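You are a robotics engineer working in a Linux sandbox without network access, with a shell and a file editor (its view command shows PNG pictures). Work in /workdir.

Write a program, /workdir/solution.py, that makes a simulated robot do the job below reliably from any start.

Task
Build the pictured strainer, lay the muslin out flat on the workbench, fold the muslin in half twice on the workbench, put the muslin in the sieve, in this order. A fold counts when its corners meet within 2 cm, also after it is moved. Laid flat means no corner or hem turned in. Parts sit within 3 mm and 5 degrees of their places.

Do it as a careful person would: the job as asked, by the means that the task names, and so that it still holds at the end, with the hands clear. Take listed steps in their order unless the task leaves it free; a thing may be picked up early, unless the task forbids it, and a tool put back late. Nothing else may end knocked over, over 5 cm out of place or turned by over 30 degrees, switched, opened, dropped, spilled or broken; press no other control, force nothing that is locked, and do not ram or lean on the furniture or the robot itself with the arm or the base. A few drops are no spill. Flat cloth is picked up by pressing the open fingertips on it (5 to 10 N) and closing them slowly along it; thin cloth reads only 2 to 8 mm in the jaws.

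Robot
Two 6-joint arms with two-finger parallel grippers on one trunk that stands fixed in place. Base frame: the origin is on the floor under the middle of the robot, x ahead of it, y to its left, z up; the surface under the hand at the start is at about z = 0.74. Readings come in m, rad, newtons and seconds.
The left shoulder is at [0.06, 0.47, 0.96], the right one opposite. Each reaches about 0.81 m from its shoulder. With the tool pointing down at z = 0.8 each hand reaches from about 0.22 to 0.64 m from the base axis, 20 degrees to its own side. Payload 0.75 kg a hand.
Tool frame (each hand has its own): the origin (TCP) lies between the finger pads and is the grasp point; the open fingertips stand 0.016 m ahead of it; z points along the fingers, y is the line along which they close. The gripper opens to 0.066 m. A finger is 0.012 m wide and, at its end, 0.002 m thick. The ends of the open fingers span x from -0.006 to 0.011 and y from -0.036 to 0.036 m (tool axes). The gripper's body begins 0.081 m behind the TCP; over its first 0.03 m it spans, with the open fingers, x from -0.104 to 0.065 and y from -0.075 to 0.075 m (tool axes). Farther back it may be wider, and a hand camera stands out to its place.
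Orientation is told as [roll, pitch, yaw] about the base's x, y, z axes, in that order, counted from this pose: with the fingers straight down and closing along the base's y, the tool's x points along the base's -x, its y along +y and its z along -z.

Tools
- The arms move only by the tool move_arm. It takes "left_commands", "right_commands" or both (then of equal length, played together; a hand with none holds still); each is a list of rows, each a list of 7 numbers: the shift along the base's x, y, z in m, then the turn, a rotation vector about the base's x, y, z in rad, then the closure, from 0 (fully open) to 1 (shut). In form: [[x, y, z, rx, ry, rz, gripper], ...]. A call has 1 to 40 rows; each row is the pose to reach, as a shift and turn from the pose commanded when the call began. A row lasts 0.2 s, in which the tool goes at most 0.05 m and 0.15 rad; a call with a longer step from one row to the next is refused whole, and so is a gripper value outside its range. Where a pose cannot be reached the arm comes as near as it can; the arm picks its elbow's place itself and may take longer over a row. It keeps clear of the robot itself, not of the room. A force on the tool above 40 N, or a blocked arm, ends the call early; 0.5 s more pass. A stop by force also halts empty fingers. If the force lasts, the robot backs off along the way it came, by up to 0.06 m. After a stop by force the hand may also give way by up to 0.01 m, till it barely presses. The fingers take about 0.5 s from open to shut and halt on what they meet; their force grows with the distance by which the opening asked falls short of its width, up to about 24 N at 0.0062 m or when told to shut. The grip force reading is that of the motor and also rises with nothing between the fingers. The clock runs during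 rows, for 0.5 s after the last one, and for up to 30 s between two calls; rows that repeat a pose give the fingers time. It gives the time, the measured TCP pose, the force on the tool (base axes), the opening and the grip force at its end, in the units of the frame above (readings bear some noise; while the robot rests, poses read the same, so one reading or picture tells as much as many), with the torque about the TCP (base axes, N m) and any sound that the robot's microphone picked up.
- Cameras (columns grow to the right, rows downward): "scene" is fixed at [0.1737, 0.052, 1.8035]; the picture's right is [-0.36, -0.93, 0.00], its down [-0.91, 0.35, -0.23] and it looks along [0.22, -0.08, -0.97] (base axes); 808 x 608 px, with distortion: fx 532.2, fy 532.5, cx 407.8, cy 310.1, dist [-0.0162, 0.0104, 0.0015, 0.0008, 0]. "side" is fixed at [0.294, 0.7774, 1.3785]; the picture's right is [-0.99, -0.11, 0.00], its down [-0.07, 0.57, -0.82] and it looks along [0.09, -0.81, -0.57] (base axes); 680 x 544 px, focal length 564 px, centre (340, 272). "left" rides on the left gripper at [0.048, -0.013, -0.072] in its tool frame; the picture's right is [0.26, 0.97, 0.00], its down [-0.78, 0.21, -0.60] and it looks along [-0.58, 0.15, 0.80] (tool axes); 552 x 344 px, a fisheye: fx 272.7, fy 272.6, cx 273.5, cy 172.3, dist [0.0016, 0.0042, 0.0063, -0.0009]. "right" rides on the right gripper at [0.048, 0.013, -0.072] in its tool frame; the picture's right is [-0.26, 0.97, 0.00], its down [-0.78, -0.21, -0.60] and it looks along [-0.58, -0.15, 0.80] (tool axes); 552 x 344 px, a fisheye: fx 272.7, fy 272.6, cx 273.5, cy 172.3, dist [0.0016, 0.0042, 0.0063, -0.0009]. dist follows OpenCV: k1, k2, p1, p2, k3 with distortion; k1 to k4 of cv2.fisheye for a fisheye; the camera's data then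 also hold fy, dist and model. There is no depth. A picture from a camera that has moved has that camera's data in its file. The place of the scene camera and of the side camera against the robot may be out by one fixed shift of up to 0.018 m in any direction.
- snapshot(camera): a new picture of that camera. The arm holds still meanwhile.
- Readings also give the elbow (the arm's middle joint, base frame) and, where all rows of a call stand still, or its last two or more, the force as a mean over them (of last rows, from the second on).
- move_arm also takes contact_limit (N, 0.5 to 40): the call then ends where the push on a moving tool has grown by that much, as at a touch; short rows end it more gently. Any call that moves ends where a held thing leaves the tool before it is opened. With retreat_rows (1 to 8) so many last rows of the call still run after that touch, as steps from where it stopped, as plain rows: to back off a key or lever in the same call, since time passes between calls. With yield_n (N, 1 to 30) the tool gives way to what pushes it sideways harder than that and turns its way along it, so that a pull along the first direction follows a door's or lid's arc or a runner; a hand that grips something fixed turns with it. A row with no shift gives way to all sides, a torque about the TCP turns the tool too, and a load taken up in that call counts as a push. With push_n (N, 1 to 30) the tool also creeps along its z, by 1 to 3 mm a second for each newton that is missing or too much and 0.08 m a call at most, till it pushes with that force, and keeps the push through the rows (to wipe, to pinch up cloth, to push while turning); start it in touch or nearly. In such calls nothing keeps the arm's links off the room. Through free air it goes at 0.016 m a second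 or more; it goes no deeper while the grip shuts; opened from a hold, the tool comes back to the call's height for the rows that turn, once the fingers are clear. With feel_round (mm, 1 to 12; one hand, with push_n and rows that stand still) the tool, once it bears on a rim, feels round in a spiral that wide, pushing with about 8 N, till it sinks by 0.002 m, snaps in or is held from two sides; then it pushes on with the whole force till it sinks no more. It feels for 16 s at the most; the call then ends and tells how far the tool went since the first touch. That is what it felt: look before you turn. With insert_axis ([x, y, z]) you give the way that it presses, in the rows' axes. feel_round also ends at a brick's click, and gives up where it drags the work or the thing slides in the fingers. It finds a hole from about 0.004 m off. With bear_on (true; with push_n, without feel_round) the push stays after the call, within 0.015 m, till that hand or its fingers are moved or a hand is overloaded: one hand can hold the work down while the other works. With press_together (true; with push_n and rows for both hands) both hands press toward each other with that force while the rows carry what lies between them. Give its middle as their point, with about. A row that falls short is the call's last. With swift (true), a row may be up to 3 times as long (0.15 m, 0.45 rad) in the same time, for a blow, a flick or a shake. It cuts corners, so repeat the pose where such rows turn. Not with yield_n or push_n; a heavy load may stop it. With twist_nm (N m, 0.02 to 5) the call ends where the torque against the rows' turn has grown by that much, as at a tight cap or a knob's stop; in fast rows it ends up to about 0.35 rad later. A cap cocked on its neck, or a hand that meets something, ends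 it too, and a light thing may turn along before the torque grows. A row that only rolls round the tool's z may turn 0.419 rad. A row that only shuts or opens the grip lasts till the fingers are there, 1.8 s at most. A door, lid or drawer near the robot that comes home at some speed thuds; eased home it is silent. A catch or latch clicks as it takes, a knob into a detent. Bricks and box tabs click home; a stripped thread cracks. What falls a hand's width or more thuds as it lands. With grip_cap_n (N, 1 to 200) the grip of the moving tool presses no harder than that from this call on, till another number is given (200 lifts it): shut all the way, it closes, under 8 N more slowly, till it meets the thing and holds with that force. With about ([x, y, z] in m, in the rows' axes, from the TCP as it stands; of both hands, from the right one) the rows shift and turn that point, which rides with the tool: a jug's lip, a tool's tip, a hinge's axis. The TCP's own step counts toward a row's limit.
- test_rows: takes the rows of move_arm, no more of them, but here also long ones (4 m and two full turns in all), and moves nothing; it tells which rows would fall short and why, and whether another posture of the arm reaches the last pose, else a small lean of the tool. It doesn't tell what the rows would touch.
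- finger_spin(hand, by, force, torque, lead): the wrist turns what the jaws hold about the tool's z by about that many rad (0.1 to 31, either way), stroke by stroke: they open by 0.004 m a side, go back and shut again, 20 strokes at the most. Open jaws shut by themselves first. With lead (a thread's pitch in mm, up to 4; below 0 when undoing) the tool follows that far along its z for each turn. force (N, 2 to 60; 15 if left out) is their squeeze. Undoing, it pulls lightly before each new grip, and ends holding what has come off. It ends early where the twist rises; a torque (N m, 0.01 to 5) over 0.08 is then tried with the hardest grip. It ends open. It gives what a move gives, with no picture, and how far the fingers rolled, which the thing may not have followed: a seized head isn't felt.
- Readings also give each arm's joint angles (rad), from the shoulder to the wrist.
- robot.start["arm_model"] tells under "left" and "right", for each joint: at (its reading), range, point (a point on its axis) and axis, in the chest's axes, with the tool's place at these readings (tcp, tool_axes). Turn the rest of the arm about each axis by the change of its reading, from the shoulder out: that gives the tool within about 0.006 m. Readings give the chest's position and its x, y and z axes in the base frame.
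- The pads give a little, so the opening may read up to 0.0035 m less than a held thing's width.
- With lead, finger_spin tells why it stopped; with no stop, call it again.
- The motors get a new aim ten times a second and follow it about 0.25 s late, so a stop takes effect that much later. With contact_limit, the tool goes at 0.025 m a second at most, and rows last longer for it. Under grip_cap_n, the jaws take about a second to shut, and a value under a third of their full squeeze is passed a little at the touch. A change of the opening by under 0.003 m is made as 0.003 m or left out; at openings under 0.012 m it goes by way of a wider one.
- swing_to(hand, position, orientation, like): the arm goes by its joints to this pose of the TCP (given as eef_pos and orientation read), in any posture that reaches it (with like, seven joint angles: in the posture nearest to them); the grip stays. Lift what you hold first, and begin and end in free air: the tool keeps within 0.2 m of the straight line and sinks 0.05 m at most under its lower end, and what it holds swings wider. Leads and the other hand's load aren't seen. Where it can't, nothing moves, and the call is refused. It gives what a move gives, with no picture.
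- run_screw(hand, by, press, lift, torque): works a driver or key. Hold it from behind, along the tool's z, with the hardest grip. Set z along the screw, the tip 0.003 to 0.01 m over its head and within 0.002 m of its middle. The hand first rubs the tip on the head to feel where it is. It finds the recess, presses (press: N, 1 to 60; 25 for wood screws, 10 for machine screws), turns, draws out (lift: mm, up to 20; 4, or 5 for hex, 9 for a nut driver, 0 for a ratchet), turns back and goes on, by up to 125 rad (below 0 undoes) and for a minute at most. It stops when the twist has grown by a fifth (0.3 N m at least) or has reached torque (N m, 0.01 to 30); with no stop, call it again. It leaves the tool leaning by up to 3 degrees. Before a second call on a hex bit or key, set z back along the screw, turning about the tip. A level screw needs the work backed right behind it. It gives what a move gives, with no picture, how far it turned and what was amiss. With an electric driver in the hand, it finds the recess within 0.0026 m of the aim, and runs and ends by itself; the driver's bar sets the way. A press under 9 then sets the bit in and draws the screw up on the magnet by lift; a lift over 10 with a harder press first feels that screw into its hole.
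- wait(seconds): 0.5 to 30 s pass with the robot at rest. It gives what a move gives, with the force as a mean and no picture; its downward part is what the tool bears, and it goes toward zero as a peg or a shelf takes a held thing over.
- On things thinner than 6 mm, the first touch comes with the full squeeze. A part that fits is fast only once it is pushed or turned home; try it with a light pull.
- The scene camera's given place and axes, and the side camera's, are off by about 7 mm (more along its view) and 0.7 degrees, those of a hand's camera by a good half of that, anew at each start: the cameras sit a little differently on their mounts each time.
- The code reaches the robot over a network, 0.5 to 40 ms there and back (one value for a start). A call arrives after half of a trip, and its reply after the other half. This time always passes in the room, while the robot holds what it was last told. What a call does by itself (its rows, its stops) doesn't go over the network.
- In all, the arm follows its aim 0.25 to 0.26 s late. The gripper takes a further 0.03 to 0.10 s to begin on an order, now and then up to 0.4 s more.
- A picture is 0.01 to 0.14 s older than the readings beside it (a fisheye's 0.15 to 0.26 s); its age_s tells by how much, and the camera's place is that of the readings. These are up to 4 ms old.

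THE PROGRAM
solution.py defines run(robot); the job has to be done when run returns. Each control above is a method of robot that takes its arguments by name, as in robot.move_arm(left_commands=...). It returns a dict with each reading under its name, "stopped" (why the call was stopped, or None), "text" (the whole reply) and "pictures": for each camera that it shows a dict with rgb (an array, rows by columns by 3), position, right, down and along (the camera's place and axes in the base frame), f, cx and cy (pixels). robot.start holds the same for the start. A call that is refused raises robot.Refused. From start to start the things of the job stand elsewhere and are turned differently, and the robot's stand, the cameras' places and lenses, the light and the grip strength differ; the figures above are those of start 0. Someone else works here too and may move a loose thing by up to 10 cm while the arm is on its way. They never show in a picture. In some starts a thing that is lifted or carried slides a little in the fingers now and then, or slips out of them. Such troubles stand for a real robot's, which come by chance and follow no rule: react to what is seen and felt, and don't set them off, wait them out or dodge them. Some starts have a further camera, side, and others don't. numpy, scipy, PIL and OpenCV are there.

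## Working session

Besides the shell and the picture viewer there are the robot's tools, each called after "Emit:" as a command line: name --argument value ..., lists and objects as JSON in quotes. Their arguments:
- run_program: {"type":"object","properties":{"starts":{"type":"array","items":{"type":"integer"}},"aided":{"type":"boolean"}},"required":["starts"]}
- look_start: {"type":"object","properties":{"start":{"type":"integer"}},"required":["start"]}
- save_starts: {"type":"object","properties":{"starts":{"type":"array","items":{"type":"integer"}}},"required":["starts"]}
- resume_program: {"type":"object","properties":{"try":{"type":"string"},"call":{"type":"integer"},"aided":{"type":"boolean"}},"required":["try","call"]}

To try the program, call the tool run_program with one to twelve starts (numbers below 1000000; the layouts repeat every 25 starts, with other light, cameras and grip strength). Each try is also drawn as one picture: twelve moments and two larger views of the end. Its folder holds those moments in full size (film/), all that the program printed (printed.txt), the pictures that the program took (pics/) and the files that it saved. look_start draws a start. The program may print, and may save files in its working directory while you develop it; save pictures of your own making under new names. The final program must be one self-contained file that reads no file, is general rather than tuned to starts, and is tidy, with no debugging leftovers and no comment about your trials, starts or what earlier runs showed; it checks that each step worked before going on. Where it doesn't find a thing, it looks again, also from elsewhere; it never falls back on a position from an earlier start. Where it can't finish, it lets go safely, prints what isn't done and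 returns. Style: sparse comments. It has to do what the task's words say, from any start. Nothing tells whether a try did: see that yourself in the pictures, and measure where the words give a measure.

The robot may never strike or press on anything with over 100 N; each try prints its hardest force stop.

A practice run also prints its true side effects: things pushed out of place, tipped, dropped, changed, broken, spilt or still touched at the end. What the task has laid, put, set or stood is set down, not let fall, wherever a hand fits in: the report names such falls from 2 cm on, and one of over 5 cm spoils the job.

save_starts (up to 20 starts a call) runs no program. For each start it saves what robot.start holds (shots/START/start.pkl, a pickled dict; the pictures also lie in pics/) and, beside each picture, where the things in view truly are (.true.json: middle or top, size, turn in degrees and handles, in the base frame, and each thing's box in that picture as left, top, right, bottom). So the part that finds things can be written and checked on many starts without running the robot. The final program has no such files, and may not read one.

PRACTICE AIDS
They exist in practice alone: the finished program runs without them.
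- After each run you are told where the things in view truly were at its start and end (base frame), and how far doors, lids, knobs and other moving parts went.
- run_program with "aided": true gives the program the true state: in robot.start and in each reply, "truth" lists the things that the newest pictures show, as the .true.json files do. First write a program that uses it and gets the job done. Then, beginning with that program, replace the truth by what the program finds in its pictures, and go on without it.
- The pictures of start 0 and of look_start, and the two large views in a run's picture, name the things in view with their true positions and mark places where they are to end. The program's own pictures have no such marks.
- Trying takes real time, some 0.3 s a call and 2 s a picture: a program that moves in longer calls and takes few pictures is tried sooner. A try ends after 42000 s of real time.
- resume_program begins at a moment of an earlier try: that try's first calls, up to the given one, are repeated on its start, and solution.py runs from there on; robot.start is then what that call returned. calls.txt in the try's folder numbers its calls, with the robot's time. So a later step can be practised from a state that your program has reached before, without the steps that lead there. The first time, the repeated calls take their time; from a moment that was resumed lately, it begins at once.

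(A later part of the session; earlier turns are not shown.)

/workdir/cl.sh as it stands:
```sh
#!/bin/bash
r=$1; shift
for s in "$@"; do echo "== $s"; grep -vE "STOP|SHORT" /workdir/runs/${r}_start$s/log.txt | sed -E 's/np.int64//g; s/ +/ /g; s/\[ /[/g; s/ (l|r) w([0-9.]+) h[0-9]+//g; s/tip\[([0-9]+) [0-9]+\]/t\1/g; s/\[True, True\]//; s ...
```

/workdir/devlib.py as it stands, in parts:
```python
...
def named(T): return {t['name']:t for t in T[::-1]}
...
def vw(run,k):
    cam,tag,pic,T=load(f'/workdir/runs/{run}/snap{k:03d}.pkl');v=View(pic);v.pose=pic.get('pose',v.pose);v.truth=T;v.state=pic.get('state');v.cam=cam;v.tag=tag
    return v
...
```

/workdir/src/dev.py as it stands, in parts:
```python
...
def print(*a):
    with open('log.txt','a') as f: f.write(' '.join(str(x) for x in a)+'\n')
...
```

```bash
cd /workdir && cat src/build.py
```

```text
RACK = [(-0.126, w) for w in (-0.15, -0.09, -0.03, 0.03)]
SEAT = BOARD + 0.111
DEPTH = SOCKET_TOP - SOCKET_FLOOR
CORNERS = ((1, -1), (1, 1), (-1, -1), (-1, 1))
GRIP = 0.049
LEVEL = [0.01, 0.01, 0.0015, 0.006, 0.006, 0.05]
RING = Outline.join([circle(DEPTH * UP, 0.0111, RISE, 48), circle(DEPTH * UP, 0.0168, STEP, 48)])


def leaning(p, yaw, lean):
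    return frame(spin(2, yaw) @ spin(1, -lean) @ DOWN, p)


def strain_at(arm, T, rise):
    """How awkward it is for an arm to work at a pose and above it: stretched out, or with its wrist nearly straight."""
    cost = 0.0
    for P in (T, shifted(T, rise * UP)):
        q = arm.ik(P)
        if not arm.reaches(P, 0.03) or q[4] < 0.33:
            return np.inf
        cost = max(cost, 0.7 * (0.95 - q[2]), 0.5 * (0.6 - q[4]))
    return cost


def plumb(T, p):
    """T stood upright at p by the least turn."""
    axis = np.cross(T[:3, 2], UP)
    return frame(rot(unit(axis) * np.arcsin(min(norm(axis), 1))) @ T[:3, :3], p)


def sieve_hull(T):
    return apply(T, np.vstack([square(SIEVE, z, STEP).points for z in (0, SIEVE_TALL)]))


class Builder:
    def __init__(self, job):
        self.job, self.rig = job, job.rig
        self.planted, self.racked = [], list(RACK)

    def slot(self, place):
        return apply(self.job.board, [*place, 0])

    def socket(self, corner):
        return apply(self.job.stand, [corner[0] * SOCKET, corner[1] * SOCKET, SOCKET_FLOOR])

    def behind_legs(self, view, hidden):
        for corner in self.planted:
            cover(view, leg_hull(frame(np.eye(3), self.socket(corner))), hidden)
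        return hidden

    def see_held_leg(self, view, arm, held):
        """The leg's pose in the hand, where it may have slid or pivoted about the closing line."""
        across = unit(np.cross([0, 1, 0], held[:3, 2]))
        leg = arm.pose @ frame(np.column_stack([across, np.cross(held[:3, 2], across), held[:3, 2]]), held[:3, 3])
        fits = []
        for shift, slide, pivot in ((0.002, 0.007, 0.04), (0.007, 0.025, 0.3)):
            fits.append(fit_leg(view, leg, inv(held)[2, 3], (shift, 0.002), slide, (0.04, pivot)))
            if fits[0][1] > 0.8:
                break
        leg, seen = fits[0] if fits[-1][1] < fits[0][1] + 0.1 else fits[-1]
        return inv(arm.pose) @ leg, seen

    def see_ring(self, view, floor, hidden, span):
        ring, seen = settle_on(view, RING, frame(np.eye(3), floor), [0.003] * 2 + [1e-5] * 4, [(span, 0.0005)] * 2 + [FIXED] * 4, hidden, (3, 2))
        return ring[:3, 3], seen

    def see_socket(self, view, corner, hidden, span):
        """Where the hand's camera has a socket's floor, or None."""
        middle = [corner[0] * SOCKET, corner[1] * SOCKET, SOCKET_FLOOR]
        pivot = frame(np.eye(3), middle)
        grid = [(span, 0.0015), (span, 0.0015), FIXED, FIXED, FIXED, (4 * span, 0.012)]
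        both = Outline.join([STAND_EDGES.moved(inv(pivot)), RING])
        rough, share = settle_on(view, both, self.job.stand @ pivot, [0.01, 0.01, 0.0005, 0.003, 0.003, 0.05], grid, self.behind_legs(view, hidden))
        floor, seen = self.see_ring(view, rough[:3, 3], hidden, 0.0015)
        trace_build('  socket', view.number, round(share, 2), round(seen, 2), (rough[:3, 3] - self.socket(corner)) * 1000)
        if share + seen < 0.8:
            return None
        self.job.stand = level(flat(rough @ inv(pivot)), BOARD)
        return floor if seen > 0.4 else rough[:3, 3]

    def things(self, but=None):
        """Points on the legs that stand about."""
        feet = [self.socket(c) for c in self.planted] + [self.slot(p) for p in self.racked if p != but]
        return np.reshape([p + z * UP for p in feet for z in (0.04, 0.06, 0.08, 0.1, 0.115)], (-1, 3))

    def best_yaw(self, arm, foot, lean, things):
        """Cost and yaw of the best way to have a leaning hand round a leg that stands at a place."""
        ways = [(np.inf, 0.0)]
        for aside in np.arange(-1.0, 1.01, 0.2):
            T = leaning(foot + GRIP * UP, arm.bearing(foot) + aside, lean)
            cost = strain_at(arm, T, 0.09)
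            if np.isfinite(cost):
                room = min(clearance(shifted(T, z * UP), things) for z in (0, 0.02))
                ways.append((cost + 0.2 * abs(aside) + 30 * max(0.02 - room, 0), arm.bearing(foot) + aside))
        return min(ways)

    def plan_leg(self, corner):
        """Arm, place in the rack, lean and yaw for taking a leg to a socket."""
        ways = []
        for arm in self.rig.arms:
            for lean in np.arange(0.1, 0.8, 0.06):
                cost = self.best_yaw(arm, self.socket(corner), lean, self.things())[0] + 0.5 * lean + 2 * max(lean - 0.45, 0)
                for place in self.racked * bool(np.isfinite(cost)):
                    more, yaw = self.best_yaw(arm, self.slot(place), lean, self.things(place))
                    ways.append((cost + 0.5 * more, arm, place, lean, yaw))
        best = min(ways, key=lambda way: way[0], default=[np.inf])
        if not np.isfinite(best[0]):
            raise Failure('no leg is in reach for one of the sockets')
        trace_build('corner', corner, best[1].name, round(best[3], 2), self.rig.clock, best[0])
        return best[1:]

    def clear_off(self, arm, width=0.046):
        self.rig.jaws({arm: width})
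        self.rig.go(arm, shifted(arm.pose, max(BOARD + LEG + 0.03 - arm.p[2], 0.01) * UP))

    def take_leg(self, arm, foot, yaw, lean):
        """Grips a standing leg and lifts it; gives its pose in the hand."""
        rig, leg = self.rig, frame(rotz(yaw), foot)
        above = leaning(foot + (LEG + 0.03) * UP, yaw, lean)
        rig.go(arm, shifted(arm.pose, max(above[2, 3] - arm.p[2], 0) * UP), above, step=0.048, grip=0.35)
        for span in (0.012, 0.004):
            leg, seen = fit_leg(rig.look(arm), leg, 0.0, (span, span), 0.004, (0.0, 0.0), 0.012)
            trace_build('  leg seen', round(seen, 2), (leg[:3, 3] - foot) * 1000)
            if seen < 0.45:
                return None
            grasp = leaning(at(apply(leg, GRIP * UP), foot[2] + GRIP), yaw, lean)
            if apart(arm.pose, grasp)[0] > 0.002:
                rig.go(arm, shifted(grasp, max(arm.p[2] - grasp[2, 3], 0) * UP), grasp, step=0.025)
        rig.jaws({arm: 0}, 3)
        if not 0.014 < arm.width < 0.022:
            return None
        held = inv(arm.pose) @ leg
        held[1, 3] = 0
        rig.go(arm, shifted(arm.pose, 0.025 * UP), step=0.012)
        return held

    def survey_socket(self, arm, held, corner, lean):
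        """Holds the leg over or beside its socket, where the hand's camera sees the ring; gives the socket's floor."""
        rig, floor = self.rig, self.socket(corner)
        cost, yaw = self.best_yaw(arm, floor, lean, self.things())
        if not np.isfinite(cost):
            return None
        view = rig.look(arm)
        hidden = cover(view, leg_hull(arm.pose @ held), fingers(view))
        over = plumb(level([0, 0, yaw - yaw_and_tilt(arm.pose)[0]]) @ arm.pose @ held, floor + 0.052 * UP) @ inv(held)

        def merit(T):
            pixels = view.project(apply(arm.pose @ inv(T), RING.points + floor))
            return np.mean(view.inside(pixels, 8) & (sample(hidden, pixels[None])[0] == 0)) - 4 * apart(T, over)[0]

        spots = [shifted(over, rotz(yaw) @ [a, b, 0]) for a in np.arange(-0.03, 0.021, 0.01) for b in np.arange(-0.03, 0.031, 0.01)]
        spot = max((T for T in spots if arm.reaches(T, 0.02)), key=merit, default=over)
        rig.go(arm, shifted(arm.pose, max(BOARD + 0.065 - (arm.pose @ held)[2, 3], 0) * UP), shifted(spot, max(arm.p[2] - spot[2, 3], 0.008) * UP), spot)
        view = rig.look(arm)
        return self.see_socket(view, corner, cover(view, leg_hull(arm.pose @ held), fingers(view)), 0.012)

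    def align_leg(self, arm, held, floor, aside, corner):
        """Brings the held leg plumb over a socket, with an offset; gives its pose in the hand and the pose it is to have."""
        leg = plumb(arm.pose @ held, floor)
        self.rig.go(arm, *(shifted(leg, z * UP) @ inv(held) for z in (0.052, DEPTH + 0.016)), step=0.02)
        for k in range(7):
            view = self.rig.look(arm)
            held, seen = self.see_held_leg(view, arm, held)
            if arm.width < 0.014 or seen < 0.4:
                return None
            now = arm.pose @ held
            ring, sure = self.see_ring(view, floor, cover(view, leg_hull(now), fingers(view)), 0.005)
            floor = ring if sure > 0.45 else floor
            leg, off = plumb(now, floor + aside), now[:3, 3] - floor - aside
            trace_build('  hover', view.number, round(seen, 2), round(sure, 2), 'off', off * 1000, 'held', held[:3, 3] * 1000, 'tilt', np.degrees(now[:2, 2]), dev_leg(self, view, corner))
            if k == 6 or (norm(off[:2]) < 0.0006 + 0.0001 * k and DEPTH + 0.002 < off[2] < DEPTH + 0.013 and norm(now[:2, 2]) < 0.02):
                return held, leg
            self.rig.ease_down(arm, shifted(leg, (DEPTH + 0.007) * UP) @ inv(held))

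    def sink_leg(self, arm, held, leg):
        """Works the held leg down with a light, circling push, since a hard one wedges it; gives how high its foot stays."""
        def height():
            return (arm.pose @ held - leg)[2, 3]

        for _ in range(4):
            top = height()
            radius = np.array([-0.004, 0.002] if top > DEPTH - 0.006 else [-0.002, 0.001])
            helix = [[*toward(0.9 * k) * radius * min(0.5 + k / 10, 1, 14 - k), max(top - 0.002 - 0.0005 * k, 0)] for k in range(15)]
            self.rig.play({arm: [shifted(leg, rotz(arm.bearing(arm.p)) @ d) @ inv(held) for d in helix]}, forces={arm: [-1.5 * UP] * 15})
            held = self.see_held_leg(self.rig.look(arm), arm, held)[0]
            trace_build('  felt', (arm.pose @ held - leg)[:3, 3] * 1000)
            if height() < 0.006 or top - height() < 0.002:
                break
        return height()

    def insert_leg(self, arm, held, corner, lean):
        """Gets the held leg's foot into a socket; gives the pose that it is to have and its height above that, or None if it is lost."""
        for aside in (DEV_ASIDE[len(self.planted)], 0.0, 0.0015, -0.0015, 0.0, 0.003, -0.003, 0.0):
            floor = self.survey_socket(arm, held, corner, lean)
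            if floor is None and arm.width > 0.014:
                self.job.relocate()
            aside *= at(toward(arm.bearing(arm.p)), 0.0)
            aligned = floor is not None and self.align_leg(arm, held, floor, aside, corner)
            if arm.width < 0.014:
                return None
            if aligned:
                held, leg = aligned
                self.rig.go(arm, shifted(leg, (DEPTH - 0.01) * UP) @ inv(held), step=0.004, gain=0)
                trace_build('  probe', (arm.pose @ held - leg)[:3, 3] * 1000)
                height = self.sink_leg(arm, held, shifted(leg, -aside))
                if height < DEPTH - 0.005:
                    return shifted(leg, -aside), height
                self.rig.go(arm, shifted(leg, (DEPTH + 0.016) * UP) @ inv(held), step=0.008)
        raise Failure('a leg does not go into its socket')

    def plant_leg(self, arm, held, corner, lean):
        rig, inserted = self.rig, self.insert_leg(arm, held, corner, lean)
        if inserted is None:
            return False
        leg, height = inserted
        for k in range(3):
            rig.jaws({arm: 0.026}, 2)
            if height < 0.009 or k == 2:
                break
            T, seen = fit_leg(rig.look(arm), shifted(leg, height / 2 * UP), DEPTH, (0.005, 0.005), height / 2 + 0.004, (0.1, 0.1), DEPTH)
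            trace_build('  caged', round(seen, 2), (T - leg)[2, 3] * 1000)
            if seen < 0.5 or T[2, 3] - leg[2, 3] < 0.007:
                break
            rig.jaws({arm: 0}, 2)
            height = self.sink_leg(arm, inv(arm.pose) @ T, leg)
        self.clear_off(arm)
        view = rig.look(arm)
        T, seen = fit_leg(view, leg, 0.0, (0.004, 0.004), 0.025, (0.06, 0.06), DEPTH)
        trace_build('  planted', round(seen, 2), (T[:3, 3] - leg[:3, 3]) * 1000, np.degrees(T[:2, 2]), dev_leg(self, view, corner))
        return seen > 0.6 and abs(T[2, 3] - leg[2, 3]) < 0.015

    def legs(self):
        missed = []
        while len(self.planted) < 4:
            corner = CORNERS[len(self.planted)]
            arm, place, lean, yaw = self.plan_leg(corner)
            self.job.park(self.rig.other(arm))
            held = self.take_leg(arm, self.slot(place), yaw, lean)
            if held is not None or missed.count(place) > 1:
                self.racked.remove(place)
            if held is not None and self.plant_leg(arm, held, corner, lean):
                self.planted.append(corner)
            else:
                missed.append(place)
                self.clear_off(arm)
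                self.job.relocate()

    def see_sieve(self, view, T, grid, sigma, hidden):
        return settle_on(view, sieve_outline(apply(inv(T), view.eye)), T, sigma, grid, hidden, (6, 4, 3, 2))

    def sieve_grips(self, sieve):
        """Ways to carry the sieve by a wall: cost, arm, its pose in the sieve, and the sieve's quarter turns on the legs."""
        seat = shifted(self.job.stand, (SEAT - BOARD) * UP)
        legs = np.array([self.socket(c)[:2] for c in self.planted])
        for arm in self.rig.arms:
            for wall in range(4):
                for yaw in (0, np.pi):
                    local = quarter(wall) @ frame(rotz(yaw), [0, SIEVE - SIEVE_WALL / 2, SIEVE_TALL - 0.003])
                    for k in range(4):
                        ends = [sieve @ local, seat @ quarter(k) @ local]
                        twist = [abs(wrap(heading(T[:, 0]) - arm.bearing(T[:3, 3]))) for T in ends]
                        if max(twist) < 1.4 and norm(legs - ends[0][:2, 3]).min() > 0.11:
                            for lean in np.arange(0, 0.8, 0.06):
                                hand = leaning(np.zeros(3), 0, lean)
                                cost = 0.5 * strain_at(arm, ends[0] @ hand, 0.15) + strain_at(arm, ends[1] @ hand, 0.05)
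                                yield cost + 0.6 * lean + 0.1 * sum(twist) + 0.3 * apart(*ends)[1], arm, local @ hand, k

    def watch(self, arms, sieve, span):
        """Poses of the sieve and the stand from the scene camera and some hands' cameras together."""
        views = [self.rig.look(arm) for arm in arms] + [self.rig.look()]
        masks = [fingers(view) for view in views]
        grid = [(span, 0.002)] * 3 + [(4 * span, 0.015)] * 2 + [FIXED]
        sieve, _ = self.see_sieve(views[0], sieve, grid, [0.005] * 3 + [0.03] * 3, masks[0])
        stand, sights = self.job.stand, []
        for k, (view, mask) in enumerate(zip(views, masks)):
            def eye(x, k=k, view=view):
                return inv(view.pose @ nudge(x[9 + 6 * k:15 + 6 * k]))

            def base(x, eye=eye):
                return eye(x) @ stand @ level(x[6:9])

            under = cover(view, sieve_hull(sieve), mask.copy())
            sights += [(view, sieve_outline(apply(inv(sieve), view.eye)), mask, lambda x, eye=eye: eye(x) @ sieve @ nudge(x)),
                       (view, STAND_EDGES, self.behind_legs(view, under.copy()), base)]
            if view.fisheye:
                sights.append((view, legs_outline(apply(inv(stand), view.eye)), under, base))
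        sigma = [0.005] * 3 + [0.03] * 3 + [0.003, 0.003, 0.02] + ([0.002] * 3 + [0.008] * 3) * len(arms) + [0.0005] * 6
        x, _, found = refine(sights, np.zeros(len(sigma)), sigma, (6, 4, 3, 2))
        self.job.stand = stand @ level(x[6:9])
        self.counts = [len(f[0]) for f in found]
        self.view = views[-1]
        return sieve @ nudge(x)

    def misplaced(self, sieve):
        """How far each of the sieve's holes is from its place on the legs."""
        seat = shifted(self.job.stand, (SEAT - BOARD) * UP)
        seat = seat @ quarter(round(heading((inv(seat) @ sieve)[:, 0]) / (np.pi / 2)))
        holes = at(np.array(CORNERS) * SOCKET, 0.0)
        E = inv(seat) @ sieve
        trace_build('  watch', self.view.number, self.counts, 'off', (sieve - seat)[:3, 3] * 1000, np.degrees(rotvec(E[:3, :3])), dev_sieve(self, self.view))
        return seat, apply(sieve, holes) - apply(seat, holes)

    def take_sieve(self):
        """Grips the sieve by a wall; gives the arm, its pose in the sieve, and the sieve's quarter turns on the legs."""
        rig = self.rig
        sieve, seen = find_sieve(rig.look())
        cost, arm, local, turns = min(self.sieve_grips(sieve), key=lambda way: way[0], default=[np.inf] * 4)
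        if not np.isfinite(cost):
            return None
        trace_build('sieve', seen, arm.name, cost, local[:3, 3], turns, rig.clock)
        rig.go(arm, shifted(sieve @ local, 0.17 * UP), shifted(sieve @ local, 0.1 * UP), step=0.048, grip=0.45)
        for height in (0.032, 0.0):
            view = rig.look(arm)
            new, seen = self.see_sieve(view, sieve, [(0.012, 0.001), (0.012, 0.001), FIXED, FIXED, FIXED, (0.036, 0.006)], LEVEL, fingers(view))
            trace_build('  seen', seen, (new - sieve)[:3, 3] * 1000, np.degrees(rotvec(new[:3, :3] @ sieve[:3, :3].T)))
            sieve = new
            if seen < 0.48:
                break
            rig.go(arm, shifted(sieve @ local, (arm.pose - sieve @ local)[2, 3] * UP), shifted(sieve @ local, height * UP), step=0.01 + height / 2)
            if rig.halted:
                break
        else:
            rig.jaws({arm: 0}, 3)
            trace_build('  width', arm.width)
            if 0.004 < arm.width < 0.013:
                return arm, inv(sieve) @ arm.pose, turns
        self.clear_off(arm, 0.036)
        return None

    def lower_sieve(self, arms, local, aside):
        """Lines the held sieve up over the legs and lowers it part of the way; gives its seat, its offsets and the hand's pose in it."""
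        arm = arms[1]
        for i in range(6):
            sieve = self.watch(arms, arm.pose @ inv(local), 0.004 if i else 0.008)
            seat, off = self.misplaced(sieve)
            local = inv(sieve) @ arm.pose
            if norm((off - aside)[:, :2]).max() < 0.0015 + 0.0002 * i and np.ptp(off[:, 2]) < 0.004 and off[:, 2].max() < 0.04:
                break
            self.rig.ease_down(arm, shifted(seat, aside + 0.033 * UP) @ local)
        self.rig.go(arm, shifted(seat, aside + 0.006 * UP) @ local, step=0.005, gain=0)
        sieve = self.watch(arms, arm.pose @ inv(local), 0.008)
        return *self.misplaced(sieve), inv(sieve) @ arm.pose

    def mount_sieve(self, arm, local, turns):
        """Sets the held sieve on the legs while the other hand's camera watches; tells whether it sits."""
        rig, stand, watcher = self.rig, self.job.stand, self.rig.other(arm)
        rig.go(arm, shifted(arm.pose, 0.03 * UP), shifted(arm.pose, 0.16 * UP), step=0.02)
        if arm.width < 0.004:
            self.clear_off(arm)
            return False
        post = peer(watcher, apply(stand, [-0.26, 0.2 * watcher.side, 0.26]), apply(stand, [0, 0, 0.07]))
        rig.move({arm: [shifted(stand, (SEAT - BOARD + 0.048) * UP) @ quarter(turns) @ local], watcher: [post]})
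        for aside in (0.0, 0.0, 0.0025, -0.0025, 0.0, 0.0045, -0.0045, 0.0):
            if arm.width < 0.004:
                break
            seat, off, local = self.lower_sieve((watcher, arm), local, aside * at(unit((stand - post)[:2, 3]), 0.0))
            if off[:, 2].max() < 0.014:
                rig.go(arm, shifted(seat, -0.001 * UP) @ local, step=0.005, gain=0)
                rig.jaws({arm: 0.036}, 2)
                rig.go(arm, shifted(arm.pose, 0.08 * UP))
                sieve = self.watch((watcher, arm), seat, 0.006)
                seat, off = self.misplaced(sieve)
                if np.abs(off[:, 2]).max() < 0.006 and norm(off).max() < 0.009:
                    return True
                rig.go(arm, sieve @ local, step=0.025)
                rig.jaws({arm: 0}, 3)
            rig.go(arm, shifted(arm.pose, 0.025 * UP), shifted(seat, 0.04 * UP) @ local, step=0.01)
        else:
            raise Failure('the sieve does not go on the legs')
        self.clear_off(arm)
        return False

    def sieve(self):
        for _ in range(5):
            self.job.relocate()
            hold = self.take_sieve()
            if hold and self.mount_sieve(*hold):
                self.job.park()
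                trace_build('  end', dev_sieve(self, self.rig.look()), [dev_leg(self, None, c)[1:] for c in CORNERS])
                return
        raise Failure('the sieve is not on the legs')
```

```bash
cd /workdir && cat devlib.py mock.py; sed -n 1,80p src/parts.py; grep -n "^def \|^class " src/edges.py src/parts.py; cat t30.py
```

```text
import sys,pickle,glob,json,cv2,numpy as np
from show import *
np.set_printoptions(linewidth=200,suppress=True,precision=4)
for _f in ('edges','arm','reach','parts','calib','cloth','job'): exec(open(f'/workdir/src/{_f}.py').read())
def truth0(s):
    return json.load(open(f'/workdir/shots/{s%25}/pics/000_scene.true.json'))['things']
def named(T): return {t['name']:t for t in T[::-1]}
def overlay(v,items,scale=2,box=None):
    im=cv2.resize(v.rgb[...,::-1],None,fx=scale,fy=scale,interpolation=cv2.INTER_CUBIC)
    for px,col in items:
        for p in px:
            if np.all(np.abs(p)<3000): cv2.circle(im,(int((p[0]+.5)*scale*8-4),int((p[1]+.5)*scale*8-4)),8,col,-1,cv2.LINE_AA,3)
    if box is not None:
        x0,y0,x1,y1=[int(b*scale) for b in box];im=im[max(y0,0):y1,max(x0,0):x1]
    return im
def vw(run,k):
    cam,tag,pic,T=load(f'/workdir/runs/{run}/snap{k:03d}.pkl');v=View(pic);v.pose=pic.get('pose',v.pose);v.truth=T;v.state=pic.get('state');v.cam=cam;v.tag=tag
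    return v
def gauge(st,T=None):
    s=named(T or []).get('drip stand',st['known']['drip stand']) if T is not None else st['known']['drip stand']
    return st['stand']@inv(level([*s['centre'][:2],np.radians(s['yaw']+90)],BOARD))
# kinematic smoke test: python3 mock.py RUN first_snap [later snaps...]
import sys,os,pickle,glob,copy,numpy as np
run=sys.argv[1];n=int(run.split('start')[1]);snaps=[pickle.load(open(f'/workdir/runs/{run}/snap{int(k):03d}.pkl','rb')) for k in sys.argv[2:]]
exec(open('/workdir/solution.py').read().replace('def run(robot)','def run_(robot)'))
os.makedirs(f'/tmp/mock_start{n}',exist_ok=True);os.chdir(f'/tmp/mock_start{n}');open('log.txt','w')
class Mock:
    class Refused(Exception): pass
    def __init__(s):
        s.start=pickle.load(open(f'/workdir/shots/{n%25}/start.pkl','rb'));s.r={k:v for k,v in s.start.items() if k!='pictures'};s.arms={a:Arm(a,s.start) for a in('left','right')};s.T={a:x.told for a,x in s.arms.items()};s.k=0;s.r['clock']=0
    def put(s,a,T,g=None):
        s.T[a]=T;A=s.arms[a];q=A.ik(shifted(T,T[:3,:3]@PAD),A.q);q=q-A.sag(q)-A.bias;A.q=q;M=A.fk(q);M=shifted(M,-M[:3,:3]@PAD)
        s.r[a+'_eef_pos']=M[:3,3];s.r[a+'_orientation']=Rotation.from_matrix(M[:3,:3]@DOWN).as_euler('xyz');s.r[a+'_joint angles']=np.insert(q*[-A.side,1,1,-A.side,1,-A.side],2,0)
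        if g is not None: s.r[a+'_width']=max((1-g)*GAPE,.0017)
    def move_arm(s,**k):
        for a in s.arms:
            rows=k.get(a+'_commands')
            if rows:
                R=np.array(rows);assert len(R)<=40 and norm(np.diff(np.vstack([np.zeros(3),R[:,:3]]),axis=0)).max()<(.1501 if k.get('swift') else .0501) and R[:,6].max()<=1 and R[:,6].min()>=0
                s.put(a,frame(rot(R[-1,3:6])@s.T[a][:3,:3],s.T[a][:3,3]+R[-1,:3]),R[-1,6]);m=len(R)
        s.r['clock']+=.2*m+.5;return dict(s.r,stopped=None,text='')
    def swing_to(s,hand,position,orientation,like):
        s.put(hand,frame(Rotation.from_euler('xyz',orientation).as_matrix()@DOWN,position));return dict(s.r,stopped=None,text='')
    def wait(s,seconds): return dict(s.r,stopped=None,text='')
    def snapshot(s,camera):
        if camera=='side': raise s.Refused()
        if camera!='scene': return dict(pictures={camera:s.start['pictures'][camera]})
        x=snaps[min(s.k,len(snaps)-1)];s.k+=1
        return dict(pictures={camera:x[2]},truth=x[3])
robot=Mock();job=Job(robot);load_state(job,f'/workdir/states/{n}.pkl');job.park()
import time;t=time.time()
try: cloth(job)
finally: sys.stdout.write(open('log.txt').read()+f'cpu {time.time()-t:.1f}\n')


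BOARD = BENCH + 0.008
SOCKET, SOCKET_TOP = 0.0884, 0.0293
SOCKET_FLOOR = 0.006
LEG, LEG_BODY, LEG_RADIUS = 0.125, 0.1073, 0.01
SIEVE, SIEVE_TALL, SIEVE_WALL, MESH = 0.1052, 0.048, 0.009, 0.024
FIXED = (0, 1)
ROOM = Plan([0.16, -0.8], [0.84, 0.8], 0.004)


def level(x, z=0.0):
    return frame(rotz(x[2]), [x[0], x[1], z])


def flat(T):
    return np.array([T[0, 3], T[1, 3], heading(T[:, 0])])


def stand_outline():
    hole, ring = circle([SOCKET, SOCKET, SOCKET_TOP], 0.0105, RISE), circle([SOCKET, SOCKET, SOCKET_TOP], 0.0168, RISE)
    ring.out *= -1
    rings = [o.moved(quarter(k)) for k in range(4) for o in (hole, ring)]
    return Outline.join(rings + [square(0.1061, 0.0046, RISE, 0.035, 16), square(0.0702, 0.0463, RIDGE, 0.022, 16)])


def board_outline():
    u, w, z = 0.156, 0.2365, 0.0102
    rack = [[-0.1465, 0.058, z], [-0.1465, -0.178, z], [-0.1065, -0.178, z], [-0.1065, 0.058, z]]
    return Outline.join([line([-u, -w, 0], [-u, w, 0], [-1, 0, 0], STEP, 30), line([-u, -w, 0], [u, -w, 0], [0, -1, 0], STEP, 24),
                         line([u, -w, 0], [u, 0, 0], [1, 0, 0], STEP, 16), line([-u, w, 0], [0.07 - u, w, 0], [0, 1, 0], STEP, 12),
                         line(rack[0], rack[1], [-1, 0, 0], RISE, 20), line(rack[1], rack[2], [0, -1, 0], RISE, 5),
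                         line(rack[2], rack[3], [1, 0, 0], RISE, 20), line(rack[3], rack[0], [0, 1, 0], RISE, 5)])


def sieve_outline(eye):
    """Edges of a sieve that stands on the origin, as seen from an eye."""
    parts, inner = [], SIEVE - SIEVE_WALL
    for k in range(4):
        out = apply(inv(quarter(k)), eye)[0]
        edges = [(SIEVE, SIEVE_TALL), (inner, SIEVE_TALL)] + [(SIEVE - 0.001, 0.0)] * int(out > SIEVE + 0.04)
        edges += [(inner, MESH)] * int(out < inner - 0.08)
        parts += [line([half, 0.005 - half, z], [half, half - 0.005, z], [1, 0, 0], STEP, 30).moved(quarter(k)) for half, z in edges]
    return Outline.join(parts)


def leg_outline(eye, buried=0.0):
    """Edges of a leg that stands on the origin, as seen from an eye: its sides, its top and its foot."""
    lines = []
    for radius, low, high, n in ((LEG_RADIUS, buried + 0.003, 0.058, 22), (LEG_RADIUS, 0.072, 0.103, 20), (0.005, 0.109, 0.117, 8)):
        for s in (-1, 1):
            out = at(toward(heading(eye) + s * np.arccos(min(radius / norm(eye[:2]), 1))), 0.0)
            lines.append(line(radius * out + low * UP, radius * out + high * UP, out, STEP, n))
    top, foot = circle(LEG_BODY * UP, LEG_RADIUS, STEP, 48), circle(np.zeros(3), LEG_RADIUS, RISE, 64)
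    foot.out *= -1
    top = top[top.out[:, :2] @ unit(eye[:2]) > (-0.6 if eye[2] > LEG_BODY + 0.02 else 0.2)]
    return Outline.join(lines[:4]), Outline.join([top, *lines[4:]]), foot[(foot.out[:, :2] @ unit(eye[:2]) < -0.35) & (buried == 0)]


def legs_outline(eye):
    """Sides of the four legs in a stand on the origin."""
    feet = [quarter(k) @ frame(np.eye(3), [SOCKET, SOCKET, SOCKET_FLOOR]) for k in range(4)]
    return Outline.join([leg_outline(apply(inv(T), eye), 0.04)[0].moved(T) for T in feet])


def node_shift(view, leg, span):
    """How far along a leg its node, which is at half its length, shows from where it is expected."""
    shifts = np.arange(-span - 0.003, span + 0.003, 0.0003)
    arc = LEG_RADIUS * toward(heading(apply(inv(leg), view.eye)) + np.linspace(-0.7, 0.7, 29)).T
    skin = at(np.broadcast_to(arc, (len(shifts), *arc.shape)), LEG / 2 + shifts[:, None])
    grey = sample(shade(view), view.project(apply(leg, skin))).mean(-1)
    detail = ndimage.gaussian_filter(grey, (0.7, 2.5)) - ndimage.gaussian_filter(grey, (3, 2.5))
    return shifts[10 + np.argmax(ndimage.gaussian_filter1d(np.mean(detail ** 2, 1), 3)[10:-10])]


def fit_leg(view, leg, pivot, shift, slide, tilt, buried=0.0):
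    """A leg's pose near a guess, searched by shifts, slides along its axis and tilts about a point on it; and the share seen."""
    hidden, mid, top = fingers(view), frame(np.eye(3), pivot * UP), frame(np.eye(3), LEG_BODY * UP)

    def edges():
src/edges.py:6:class Outline:
src/edges.py:29:def circle(centre, radius, kind, n=24):
src/edges.py:35:def line(a, b, out, kind, n=20):
src/edges.py:40:def quarter(k):
src/edges.py:44:def square(half, z, kind, trim=0.0, n=20):
src/edges.py:49:def shade(view):
src/edges.py:56:def trace(view, T, outline):
src/edges.py:66:def response(view, px, n, kind, offsets):
src/edges.py:84:def match(view, T, outline, reach, hidden=None):
src/edges.py:104:def misfit(view, T, found):
src/edges.py:109:def nudge(x):
src/edges.py:113:def solve(residual, x, sigma, weight, scale, rounds=4):
src/edges.py:125:def refine(sights, x, sigma, reaches=(5, 3, 2)):
src/edges.py:141:def sweep(view, poses, outline, hidden=None):
src/edges.py:169:def fingers(view):
src/parts.py:12:def level(x, z=0.0):
src/parts.py:16:def flat(T):
src/parts.py:20:def stand_outline():
src/parts.py:27:def board_outline():
src/parts.py:36:def sieve_outline(eye):
src/parts.py:47:def leg_outline(eye, buried=0.0):
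src/parts.py:60:def legs_outline(eye):
src/parts.py:66:def node_shift(view, leg, span):
src/parts.py:76:def fit_leg(view, leg, pivot, shift, slide, tilt, buried=0.0):
src/parts.py:101:def cover(view, points, mask=None):
src/parts.py:110:def leg_hull(T):
src/parts.py:114:def settle_on(view, outline, T, sigma, grid, hidden=None, reaches=(4, 3, 2)):
src/parts.py:132:def tints(view):
src/parts.py:142:def ramp(value, low, high):
src/parts.py:146:def disc_mean(image, inner, outer):
src/parts.py:153:def peak(score):
src/parts.py:157:def locate(view, outline, guess, z, span, turn, hidden=None, step=0.003):
src/parts.py:169:def upright(T):
src/parts.py:175:def find_stand(view):
src/parts.py:184:def find_sieve(view, z=BOARD):
from devlib import *
import sys
ims=[]
for a in sys.argv[2:]:
    if '_' in a: run=a;continue
    j=int(a);v=vw(run,j);im=cv2.resize(v.rgb[...,::-1],(552,344));cv2.putText(im,a,(5,20),0,.7,(0,0,255),2);ims.append(im)
n=int(sys.argv[1]);ims+=[ims[0]*0]*(-len(ims)%n)
cv2.imwrite('v/a.png',np.vstack([np.hstack(ims[i:i+n]) for i in range(0,len(ims),n)]))
```

View /workdir/start0/pics/000_scene.png

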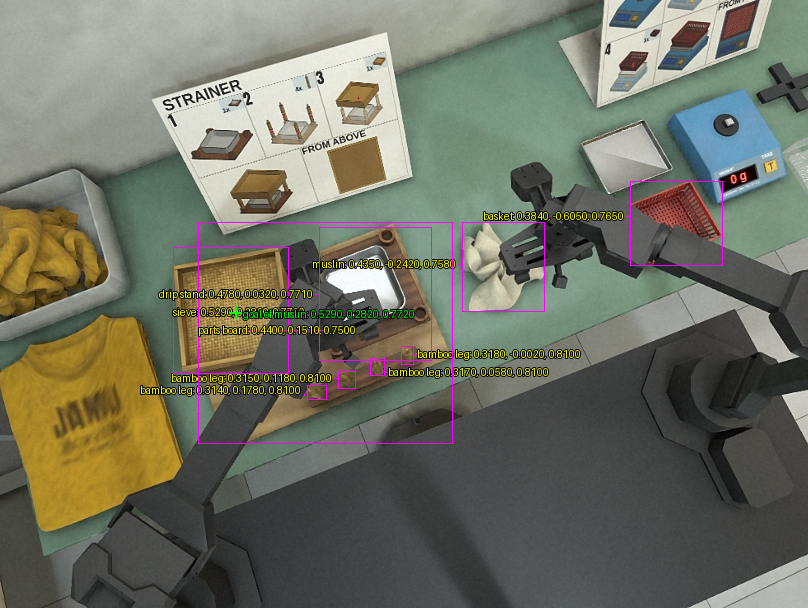

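```bash
cd /workdir && python3 -c "
from devlib import *
v=vw('027_start2',5);print(named(v.truth)['muslin'])
"; ls runs | tr '\n' ' '; echo; ./cl.sh 027 $(ls runs | grep ^027 | sed 's/.*start//' | head -8) | cut -c1-260; cat show.py | head -40
```

```text
{'name': 'muslin', 'centre': [0.46, -0.064, 0.76], 'corners': [[0.383, -0.067, 0.76], [0.462, -0.146, 0.749], [0.55, -0.056, 0.745], [0.462, 0.004, 0.743]], 'top_z': 0.793, 'own_corners': [[0.55, -0.056, 0.745], [0.495, -0.015, 0.741], [0.408, -0.012, 0.752], [0.462, -0.146, 0.749]], 'lies_open': 0.2}
003_start0 004_start0 004_start3 004_start4 004_start7 005_start0 005_start3 005_start4 005_start7 006_start0 006_start10 006_start12 007_start1 007_start19 008_start0 008_start2 008_start3 008_start7 009_start0 009_start3 010_start0 010_start3 011_start0 011_start3 012_start3 013_start0 013_start1 013_start11 013_start14 013_start16 013_start2 013_start20 013_start22 013_start3 013_start5 013_start7 013_start9 014_start11 014_start2 014_start20 014_start5 015_start22 015_start47 015_start72 015_start97 016_start11 016_start2 016_start20 016_start5 017_start0 017_start1 017_start2 017_start3 018_start1 018_start10 018_start14 018_start16 018_start4 018_start6 018_start8 018_start9 019_start8 020_start8 021_start20 022_start11 022_start13 022_start16 022_start21 022_start24 022_start4 022_start5 022_start8 023_start0 024_start11 024_start14 024_start16 024_start2 024_start20 024_start5 025_start0 025_start1 025_start10 025_start11 025_start2 025_start3 025_start4 025_start7 026_start11 026_start14 026_start16 026_start2 026_start20 026_start5 027_start0 027_start1 027_start14 027_start16 027_start2 027_start20 027_start5 027_start7 028_start1 028_start10 028_start12 028_start3 028_start4 028_start6 028_start7 028_start8 029_start1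 029_start13 029_start15 029_start17 029_start18 029_start3 029_start4 029_start9 030_start13 030_start15 030_start17 030_start18 030_start19 030_start4 
== 0
state 8 0.26#1;pinch r w1.8 t6 e-71#4
S 22 0.35#5;pinch l w1.8 t34 e17 r w2.2 t30 e14#10;hang 38 35 z [55 84 259 297];laid fast 
S 49 0.74 pleat37z14 top106z7 ok2z1 pleat26z17#13;stroke 1 top [-2 4]
S 60 0.78 ok3z17 under55z2 pleat31z1 pleat44z17#16;pinch l w1.4 t14 e7 r w1.8 t22 e-104#20;FLIP;hang 78 35 z [22 34 291 301];laid slow 
S 94 0.95 ok3z14 ok11z1 ok7z1 ok8z2#23;pinch l w1.8 t9 e-16 r w1.4 t20 e-130#27;FLIP;hang 117 35 z [29 34 260 279];laid fast 
S 131 0.87 ok13z15 under91z1 ok5z1 under63z1#30;pinch l w1.8 t20 e18 r w0.0 t25 e-92#34;pinch r w1.8 t27 e-104#36;FLIP;hang 157 35 z [35 78 261 308];laid slow 
S 174 0.89 ok8z5 top84z16 ok7z1 under33z1#39;stroke 1 top [2 2]
S 185 0.73 pleat108z-101 under30z-40 ok8z1 under34z1#42;cannot flip;pinch r w0.0 t105 e-34#44;pinch r w0.0 t93 e-34#46;pinch r w1.4 t78 e-34#48
S 216 0.78 under23z-35 under26z-67 pleat53z1 under97z1#49;cannot flip;pinch l w0.0 t62 e-5 r w0.0 t101 e1#53;pinch l w0.0 t67 e-5 r w1.8 t72 e1#57;pinch l w0.0 t72 e0#59
S 272 0.71 pleat77z-65 under71z-79 ok8z1 under29z1#60;
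== 1
state 10 0.22#1;pinch r w1.3 t12 e-15#4
S 27 0.25#5;pinch l w2.3 t17 e30 r w2.0 t26 e13#10;hang 44 0 z [61 146 285 291];laid slow 
S 58 0.77 pleat14z14 under139z1 ok4z1 ok7z9#13;cannot flip;pinch r w1.7 t23 e-56#15
S 72 0.78 pleat23z15 under142z1 ok5z1 ok6z9#16;pinch l w2.0 t22 e7 r w1.7 t13 e-117#20;FLIP;hang 88 0 z [17 39 288 290];laid fast 
S 101 0.94 ok6z-6 ok5z6 ok4z1 top29z6#23;stroke 3 top [0 7]
S 113 0.94 ok1z1 ok11z6 ok7z1 top30z8#26;stroke 3 top [-2 7]
S 125 0.89 ok6z1 pleat33z6 pleat29z1 top30z12#29;stroke 1 pleat [1 2]
S 135 0.97 ok2z1 ok1z7 ok7z1 top32z9#32;stroke 3 top [1 7]
S 146 0.93 pleat14z1 ok3z7 ok5z1 top33z9#35;cannot flip;pinch r w1.7 t5 e-40#37
S 163 0.9 pleat35z10 ok3z7 ok6z1 top40z8#38;stroke 3 top [-3 13]
S 175 0.92 pleat21z10 ok10z7 ok6z1 top44z18#41;stroke 3 top [-3 7]
S 191 0.83 top27z5 top58z7 under43z1 top83z22#44;cannot flip;pinch r w3.0 t22 e-5#46
S 210 0.84 top36z5 top43z7 under43z1 top91z22#47;stroke 3 top [-5 9]
S 224 0.77#50;pinch r w0.0 t73 e0#53;pinch r w2.0 t94 e6#55
S 251 0.82 under71z2 top83z7 under76z1 pleat119z17#56;
== 14
state 9 0.2#1;pinch r w1.5 t25 e-32#4
S 24 0.3#5;pinch l w0.0 t15 e-0 r w0.4 t18 e61#10;pinch l w0.0 t29 e-0 r w1.5 t22 e61#14;pinch l w0.0 t44 e-0#16
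S 58 0.31#17;pinch l w2.3 t18 e-0 r w1.5 t11 e91#22;hang 73 70 z [49 87 271 289];hang 79 -1000 z [54 87 272 295];laid fast 
S 89 0.79 pleat32z1 top83z9 ok7z1 pleat15z15#27;stroke 1 top [-1 5]
S 99 0.76 pleat36z1 under104z-21 ok8z1 pleat14z15#30;pinch l w1.9 t20 e-90 r w1.5 t21 e-124#34;FLIP;hang 114 70 z [33 57 277 302];hang 120 -1000 z [37 56 276 308];laid slow 
S 131 0.94 ok1z5 ok11z1 ok7z1 pleat14z1#39;stroke 3 pleat [1 4]
S 142 0.97 ok3z6 ok10z1 ok7z1 ok9z1#42;pinch l w1.9 t8 e-87 r w2.3 t11 e-75#46;FLIP;hang 157 70 z [29 46 270 277];hang 163 -1000 z [27 43 269 275];laid fast 
S 173 0.95 ok9z14 pleat23z8 ok6z1 ok10z9#51;stroke 1 pleat [-4 2]
S 182 0.96 ok9z14 pleat19z8 ok7z1 ok12z9#54;stroke 1 pleat [-3 2]
S 190 0.96 ok9z13 pleat22z8 ok8z1 ok9z9#57;stroke 1 pleat [-2 2]
S 200 0.96 ok7z13 under18z-14 ok8z1 ok8z9#60;pinch l w1.1 t12 e-90 r w1.5 t6 e-108#64;FLIP
S 236 0.94 ok8z1 ok12z15 ok6z1 pleat16z1#65;
== 16
state 7 0.21#1;pinch r w0.0 t32 e-54#4;pinch r w0.0 t38 e-54#6;pinch r w0.0 t48 e-54#8
S 35 0.21#9;pinch r w2.3 t36 e-42#12
S 51 0.26#13;pinch l w1.8 t18 e0 r w1.8 t14 e79#18;hang 66 70 z [59 69 277 297];laid fast 
S 76 0.63 top76z22 top60z22 ok7z1 under72z1#21;stroke 0 top [-1 4]
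S 88 0.71 ok5z19 under49z-39 pleat27z1 under75z1#24;pinch l w1.8 t20 e-90 r w2.1 t16 e-107#28;FLIP;hang 106 70 z [65 70 261 291];laid slow 
S 118 0.82 ok11z8 top96z19 ok5z1 ok3z1#31;stroke 1 top [-2 5]
S 128 0.83 pleat13z11 top73z20 ok8z1 ok5z1#34;stroke 1 top [-1 5]
S 139 0.84 top21z29 under58z-1 ok9z1 ok4z1#37;pinch l w1.8 t21 e-90 r w1.6 t18 e-111#41;FLIP;hang 162 70 z [9 57 247 291];laid fast 
S 174 0.79 under23z1 top16z17 ok5z1 under75z1#44;stroke 1 top [1 2]
S 183 0.83 pleat46z-26 ok10z4 ok9z1 under47z1#47;pinch l w1.6 t37 e-87 r w9.0 t23 e-96#51;FLIP;hang 207 70 z [49 54 267 274];laid slow 
S 219 0.83 ok11z26 top71z24 ok12z1 under50z1#54;stroke 1 top [3 -2]
S 229 0.77 top15z26 under106z-103 ok8z1 pleat48z1#57;pinch l w2.3 t23 e-90 r w2.3 t5 e-125#61;FLIP;hang 246 70 z [33 53 280 297];laid fast 
S 256 0.75 top62z42 top76z5 ok5z1 pleat25z20#64;
== 2
state 6 0.22#1;pinch l w1.9 t7 e0 r w1.6 t7 e74#6;hang 22 70 z [24 65 279 280];hang 28 -1000 z [25 63 279 280];laid fast 
S 39 0.89 ok7z6 under32z1 pleat22z1 pleat49z6#11;pinch l w1.6 t21 e-84 r w2.2 t15 e-90#15;FLIP;hang 55 70 z [40 52 275 294];hang 61 -1000 z [42 48 274 291];laid slow 
S 72 0.93 ok2z1 pleat43z13 ok13z1 ok8z3#20;stroke 1 pleat [-5 3]
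S 81 0.94 ok2z-3 pleat32z5 ok4z1 ok7z4#23;stroke 1 pleat [-4 6]
S 92 0.91 under24z-36 under27z1 ok3z1 ok7z4#26;pinch l w1.6 t50 e-98 r w1.6 t2 e-90#30;FLIP;hang 107 70 z [23 33 245 280];hang 113 -1000 z [24 34 243 282];laid fast 
S 124 0.97 ok2z1 ok9z7 ok5z1 pleat14z25#35;stroke 3 pleat [1 3]
S 135 0.96 ok2z1 ok9z7 ok7z1 top19z29#38;stroke 3 top [0 5]
S 145 0.97 ok2z1 ok9z7 ok6z1 ok3z16#41;pinch l w1.6 t7 e-85 r w1.6 t21 e-67#45;FLIP;hang 162 70 z [24 47 280 287];hang 168 -1000 z [20 46 280 283];laid slow 
S 180 0.97 pleat16z18 ok7z1 ok5z1 ok10z1#50;stroke 0 pleat [4 2]
S 190 0.98 ok8z16 ok8z1 ok6z1 ok12z1#53;pinch l w1.6 t21 e-85 r w1.6 t6 e-72#57;FLIP;hang 207 70 z [21 28 274 279];hang 213 -1000 z [19 27 273 277];laid fast 
S 224 0.99 ok3z1 ok10z7 ok7z1 ok2z9#62;pinch l w1.9 t8 e-89 r w1.6 t8 e-75#66;FLIP;hang 240 70 z [28 48 267 280];hang 246 -1000 z [28 51 267 282];laid slow 
S 258 0.96 ok10z16 pleat16z21 ok7z1 pleat14z1#71;
== 20
state 7 0.24#1;pinch l w2.3 t7 e-0 r w1.8 t59 e35#6;hang 23 65 z [67 119 217 278];hang 29 -1000 z [66 115 214 279];laid fast 
S 39 0.71 pleat44z2 top175z9 ok8z1 ok5z1#11;stroke 1 top [-3 4]
S 51 0.67 pleat49z3 under114z0 ok8z1 ok4z1#14;pinch l w1.8 t9 e-90 r w1.6 t4 e-135#18;FLIP;hang 69 65 z [32 47 279 287];hang 75 -1000 z [35 45 283 287];laid slow 
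S 85 0.65 top51z34 under49z1 pleat24z1 top111z10#23;stroke 3 top [2 3]
S 97 0.73 top58z40 under75z1 pleat27z1 pleat17z1#26;stroke 0 top [-3 6]
S 108 0.72 top44z39 under84z1 pleat27z1 pleat20z1#29;pinch l w7.4 t26 e-85 r w1.6 t41 e179#33;FLIP;hang 125 65 z [82 87 266 290];hang 131 -1000 z [70 84 259 277];laid fast 
S 142 0.74 pleat19z1 under76z1 pleat42z1 pleat64z1#38;pinch l w1.8 t32 e-80 r w1.6 t8 e-91#42;FLIP;hang 159 65 z [26 64 272 309];hang 165 -1000 z [23 69 265 320];laid slow 
S 179 0.61 pleat58z8 under66z2 ok2z1 under151z3#47;pinch l w10.1 t15 e-84 r w1.8 t61 e-91#51;FLIP;hang 197 65 z [75 99 210 292];hang 203 -1000 z [78 102 211 297];laid fast 
S 215 0.7 top67z27 under162z4 ok4z1 ok10z1#56;stroke 0 top [-1 4]
S 226 0.72 under90z-40 top160z7 ok2z1 ok7z1#59;stroke 1 top [-9 6]
S 245 0.71 under96z-43 under74z-80 ok2z1 ok5z1#62;
== 5
state 7 0.21#1;pinch l w1.6 t13 e9 r w1.8 t28 e31#6;hang 23 60 z [70 83 267 272];laid slow 
S 35 0.82 pleat24z1 under93z1 ok2z1 ok6z4#9;pinch l w1.8 t14 e-79 r w1.6 t5 e-100#13;FLIP;hang 52 60 z [15 52 264 286];laid fast 
S 63 0.96 ok4z9 top15z14 ok4z2 ok5z1#16;stroke 1 top [0 2]
S 72 0.97 ok5z7 ok7z13 ok6z3 ok5z1#19;pinch l w1.4 t19 e-86 r w1.8 t11 e-78#23;FLIP;hang 88 60 z [28 32 275 278];laid slow 
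S 99 0.98 ok7z2 top18z18 ok3z1 ok2z2#26;stroke 1 top [-1 4]
S 108 0.98 ok7z2 ok9z18 ok3z1 ok2z2#29;pinch l w0.0 t35 e-88 r w1.6 t9 e-82#33;pinch l w1.8 t8 e-88#35;FLIP;hang 134 60 z [26 47 278 280];laid fast 
S 145 0.97 ok12z17 top15z18 ok3z3 ok3z1#38;stroke 1 top [0 4]
S 155 0.97 ok12z17 ok8z18 ok3z3 ok3z1#41;pinch l w1.8 t19 e-86 r w1.8 t8 e-79#45;FLIP;hang 171 60 z [38 55 273 286];laid slow 
S 182 0.86 top65z15 top27z5 ok2z1 ok3z1#48;stroke 0 top [-3 4]
S 194 0.85 under32z-33 top32z5 ok3z1 pleat19z6#51;stroke 1 top [0 4]
S 204 0.86 under33z-37 top29z5 ok3z1 pleat17z6#54;pinch l w0.0 t77 e-30 r w0.0 t10 e-153#58;pinch l w1.6 t67 e-30 r w1.8 t14 e-153#62;FLIP;hang 247 60 z [48 88 217 281];laid fast [False, True]
S 262 0.65 top160z28 top69z18 ok2z2 pleat19z1#65;
== 7
state 8 0.24#1;pinch r w2.1 t12 e-35#4
S 24 0.37#5;pinch r w1.9 t23 e-53#8
S 39 0.43#9;pinch l w2.0 t4 e23 r w2.3 t7 e1#14;hang 56 25 z [32 67 280 281];hang 73 -1000 z [35 63 280 283];laid slow 
S 87 0.97 ok7z2 ok12z2 ok7z1 ok5z11#19;cannot flip;pinch l w1.8 t6 e18 r w1.9 t12 e5#23;hang 103 25 z [36 58 278 281];hang 118 -1000 z [33 61 278 281];laid fast 
S 130 0.96 ok8z1 pleat15z2 ok5z1 ok6z11#28;stroke 1 pleat [-7 3]
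S 140 0.98 ok10z2 ok4z3 ok7z1 ok6z10#31;pinch l w1.8 t7 e14 r w1.5 t15 e-92#35;FLIP;hang 158 25 z [21 27 292 297];hang 171 -1000 z [25 55 295 323];laid slow 
S 188 0.96 ok6z19 ok8z1 ok6z1 ok5z13#40;pinch l w1.8 t34 e21 r w1.6 t11 e-172#44;FLIP;hang 206 25 z [35 59 285 311];hang 219 -1000 z [25 88 284 336];laid fast 
S 234 0.82 top62z47 top67z20 ok5z1 ok11z8#49;
import sys,pickle,glob,cv2,numpy as np
exec(open('/workdir/src/base.py').read())
from sheet import sheet
def load(f):
    return pickle.load(open(f,'rb'))
def muslin(T):
    m=[t for t in T if t['name']=='muslin']
    return m[0] if m else None
def crop(f,size=320,half=0.26,mark=True):
    cam,tag,pic,T=load(f);v=View(pic);v.pose=pic.get("pose",v.pose);m=muslin(T)
    img=v.rgb[...,::-1].copy()
    if cam in('left','right'):
        s=size/img.shape[0];out=cv2.resize(img,None,fx=s,fy=s)[:, int(116*s):int(116*s)+size].copy()
        P=(v.project(np.array(m['own_corners']))*s-[int(116*s),0]) if m else []
    elif m and m['top_z']<0.86:
        c=np.array(m['centre'][:2]);pl=Plan(c-half,c+half,2*half/size);out=pl.draw(v,0.745,img);P=pl.cell(np.array(m['own_corners']))
    elif m:
        c=np.array(m['centre']);u=v.project(c);r=half*v.f[0]/norm(c-v.eye);s=size/(2*r)
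        M=np.array([[s,0,size/2-s*u[0]],[0,s,size/2-s*u[1]]]);out=cv2.warpAffine(img,M,(size,size),flags=cv2.INTER_CUBIC);P=v.project(np.array(m['own_corners']))*s+M[:,2]
    else: out=cv2.resize(img,(size,size));P=[]
    if mark:
        for k,p in enumerate(P): cv2.circle(out,tuple(int(x) for x in np.clip(p,-999,2000)),3,[(0,0,255),(0,160,0),(255,0,0),(255,0,255)][k],1)
    return out,f"{f.split('/')[-2][4:]} {f[-7:-4]} {cam} {tag}"
if __name__=='__main__':
    cols=int(sys.argv[1]);size=int(sys.argv[2]);tags=sys.argv[3].split(',');ims=[];lab=[]
    for d in sys.argv[4:]:
        for f in sorted(glob.glob(d+'/snap*.pkl')):
            cam,tag,_,_=load(f)
            if tags==['all'] or any(t in cam+':'+tag for t in tags):
                a,b=crop(f,size);ims.append(a);lab.append(b)
    sheet(ims,cols,'/workdir/v/a.png',1.0,lab)
```

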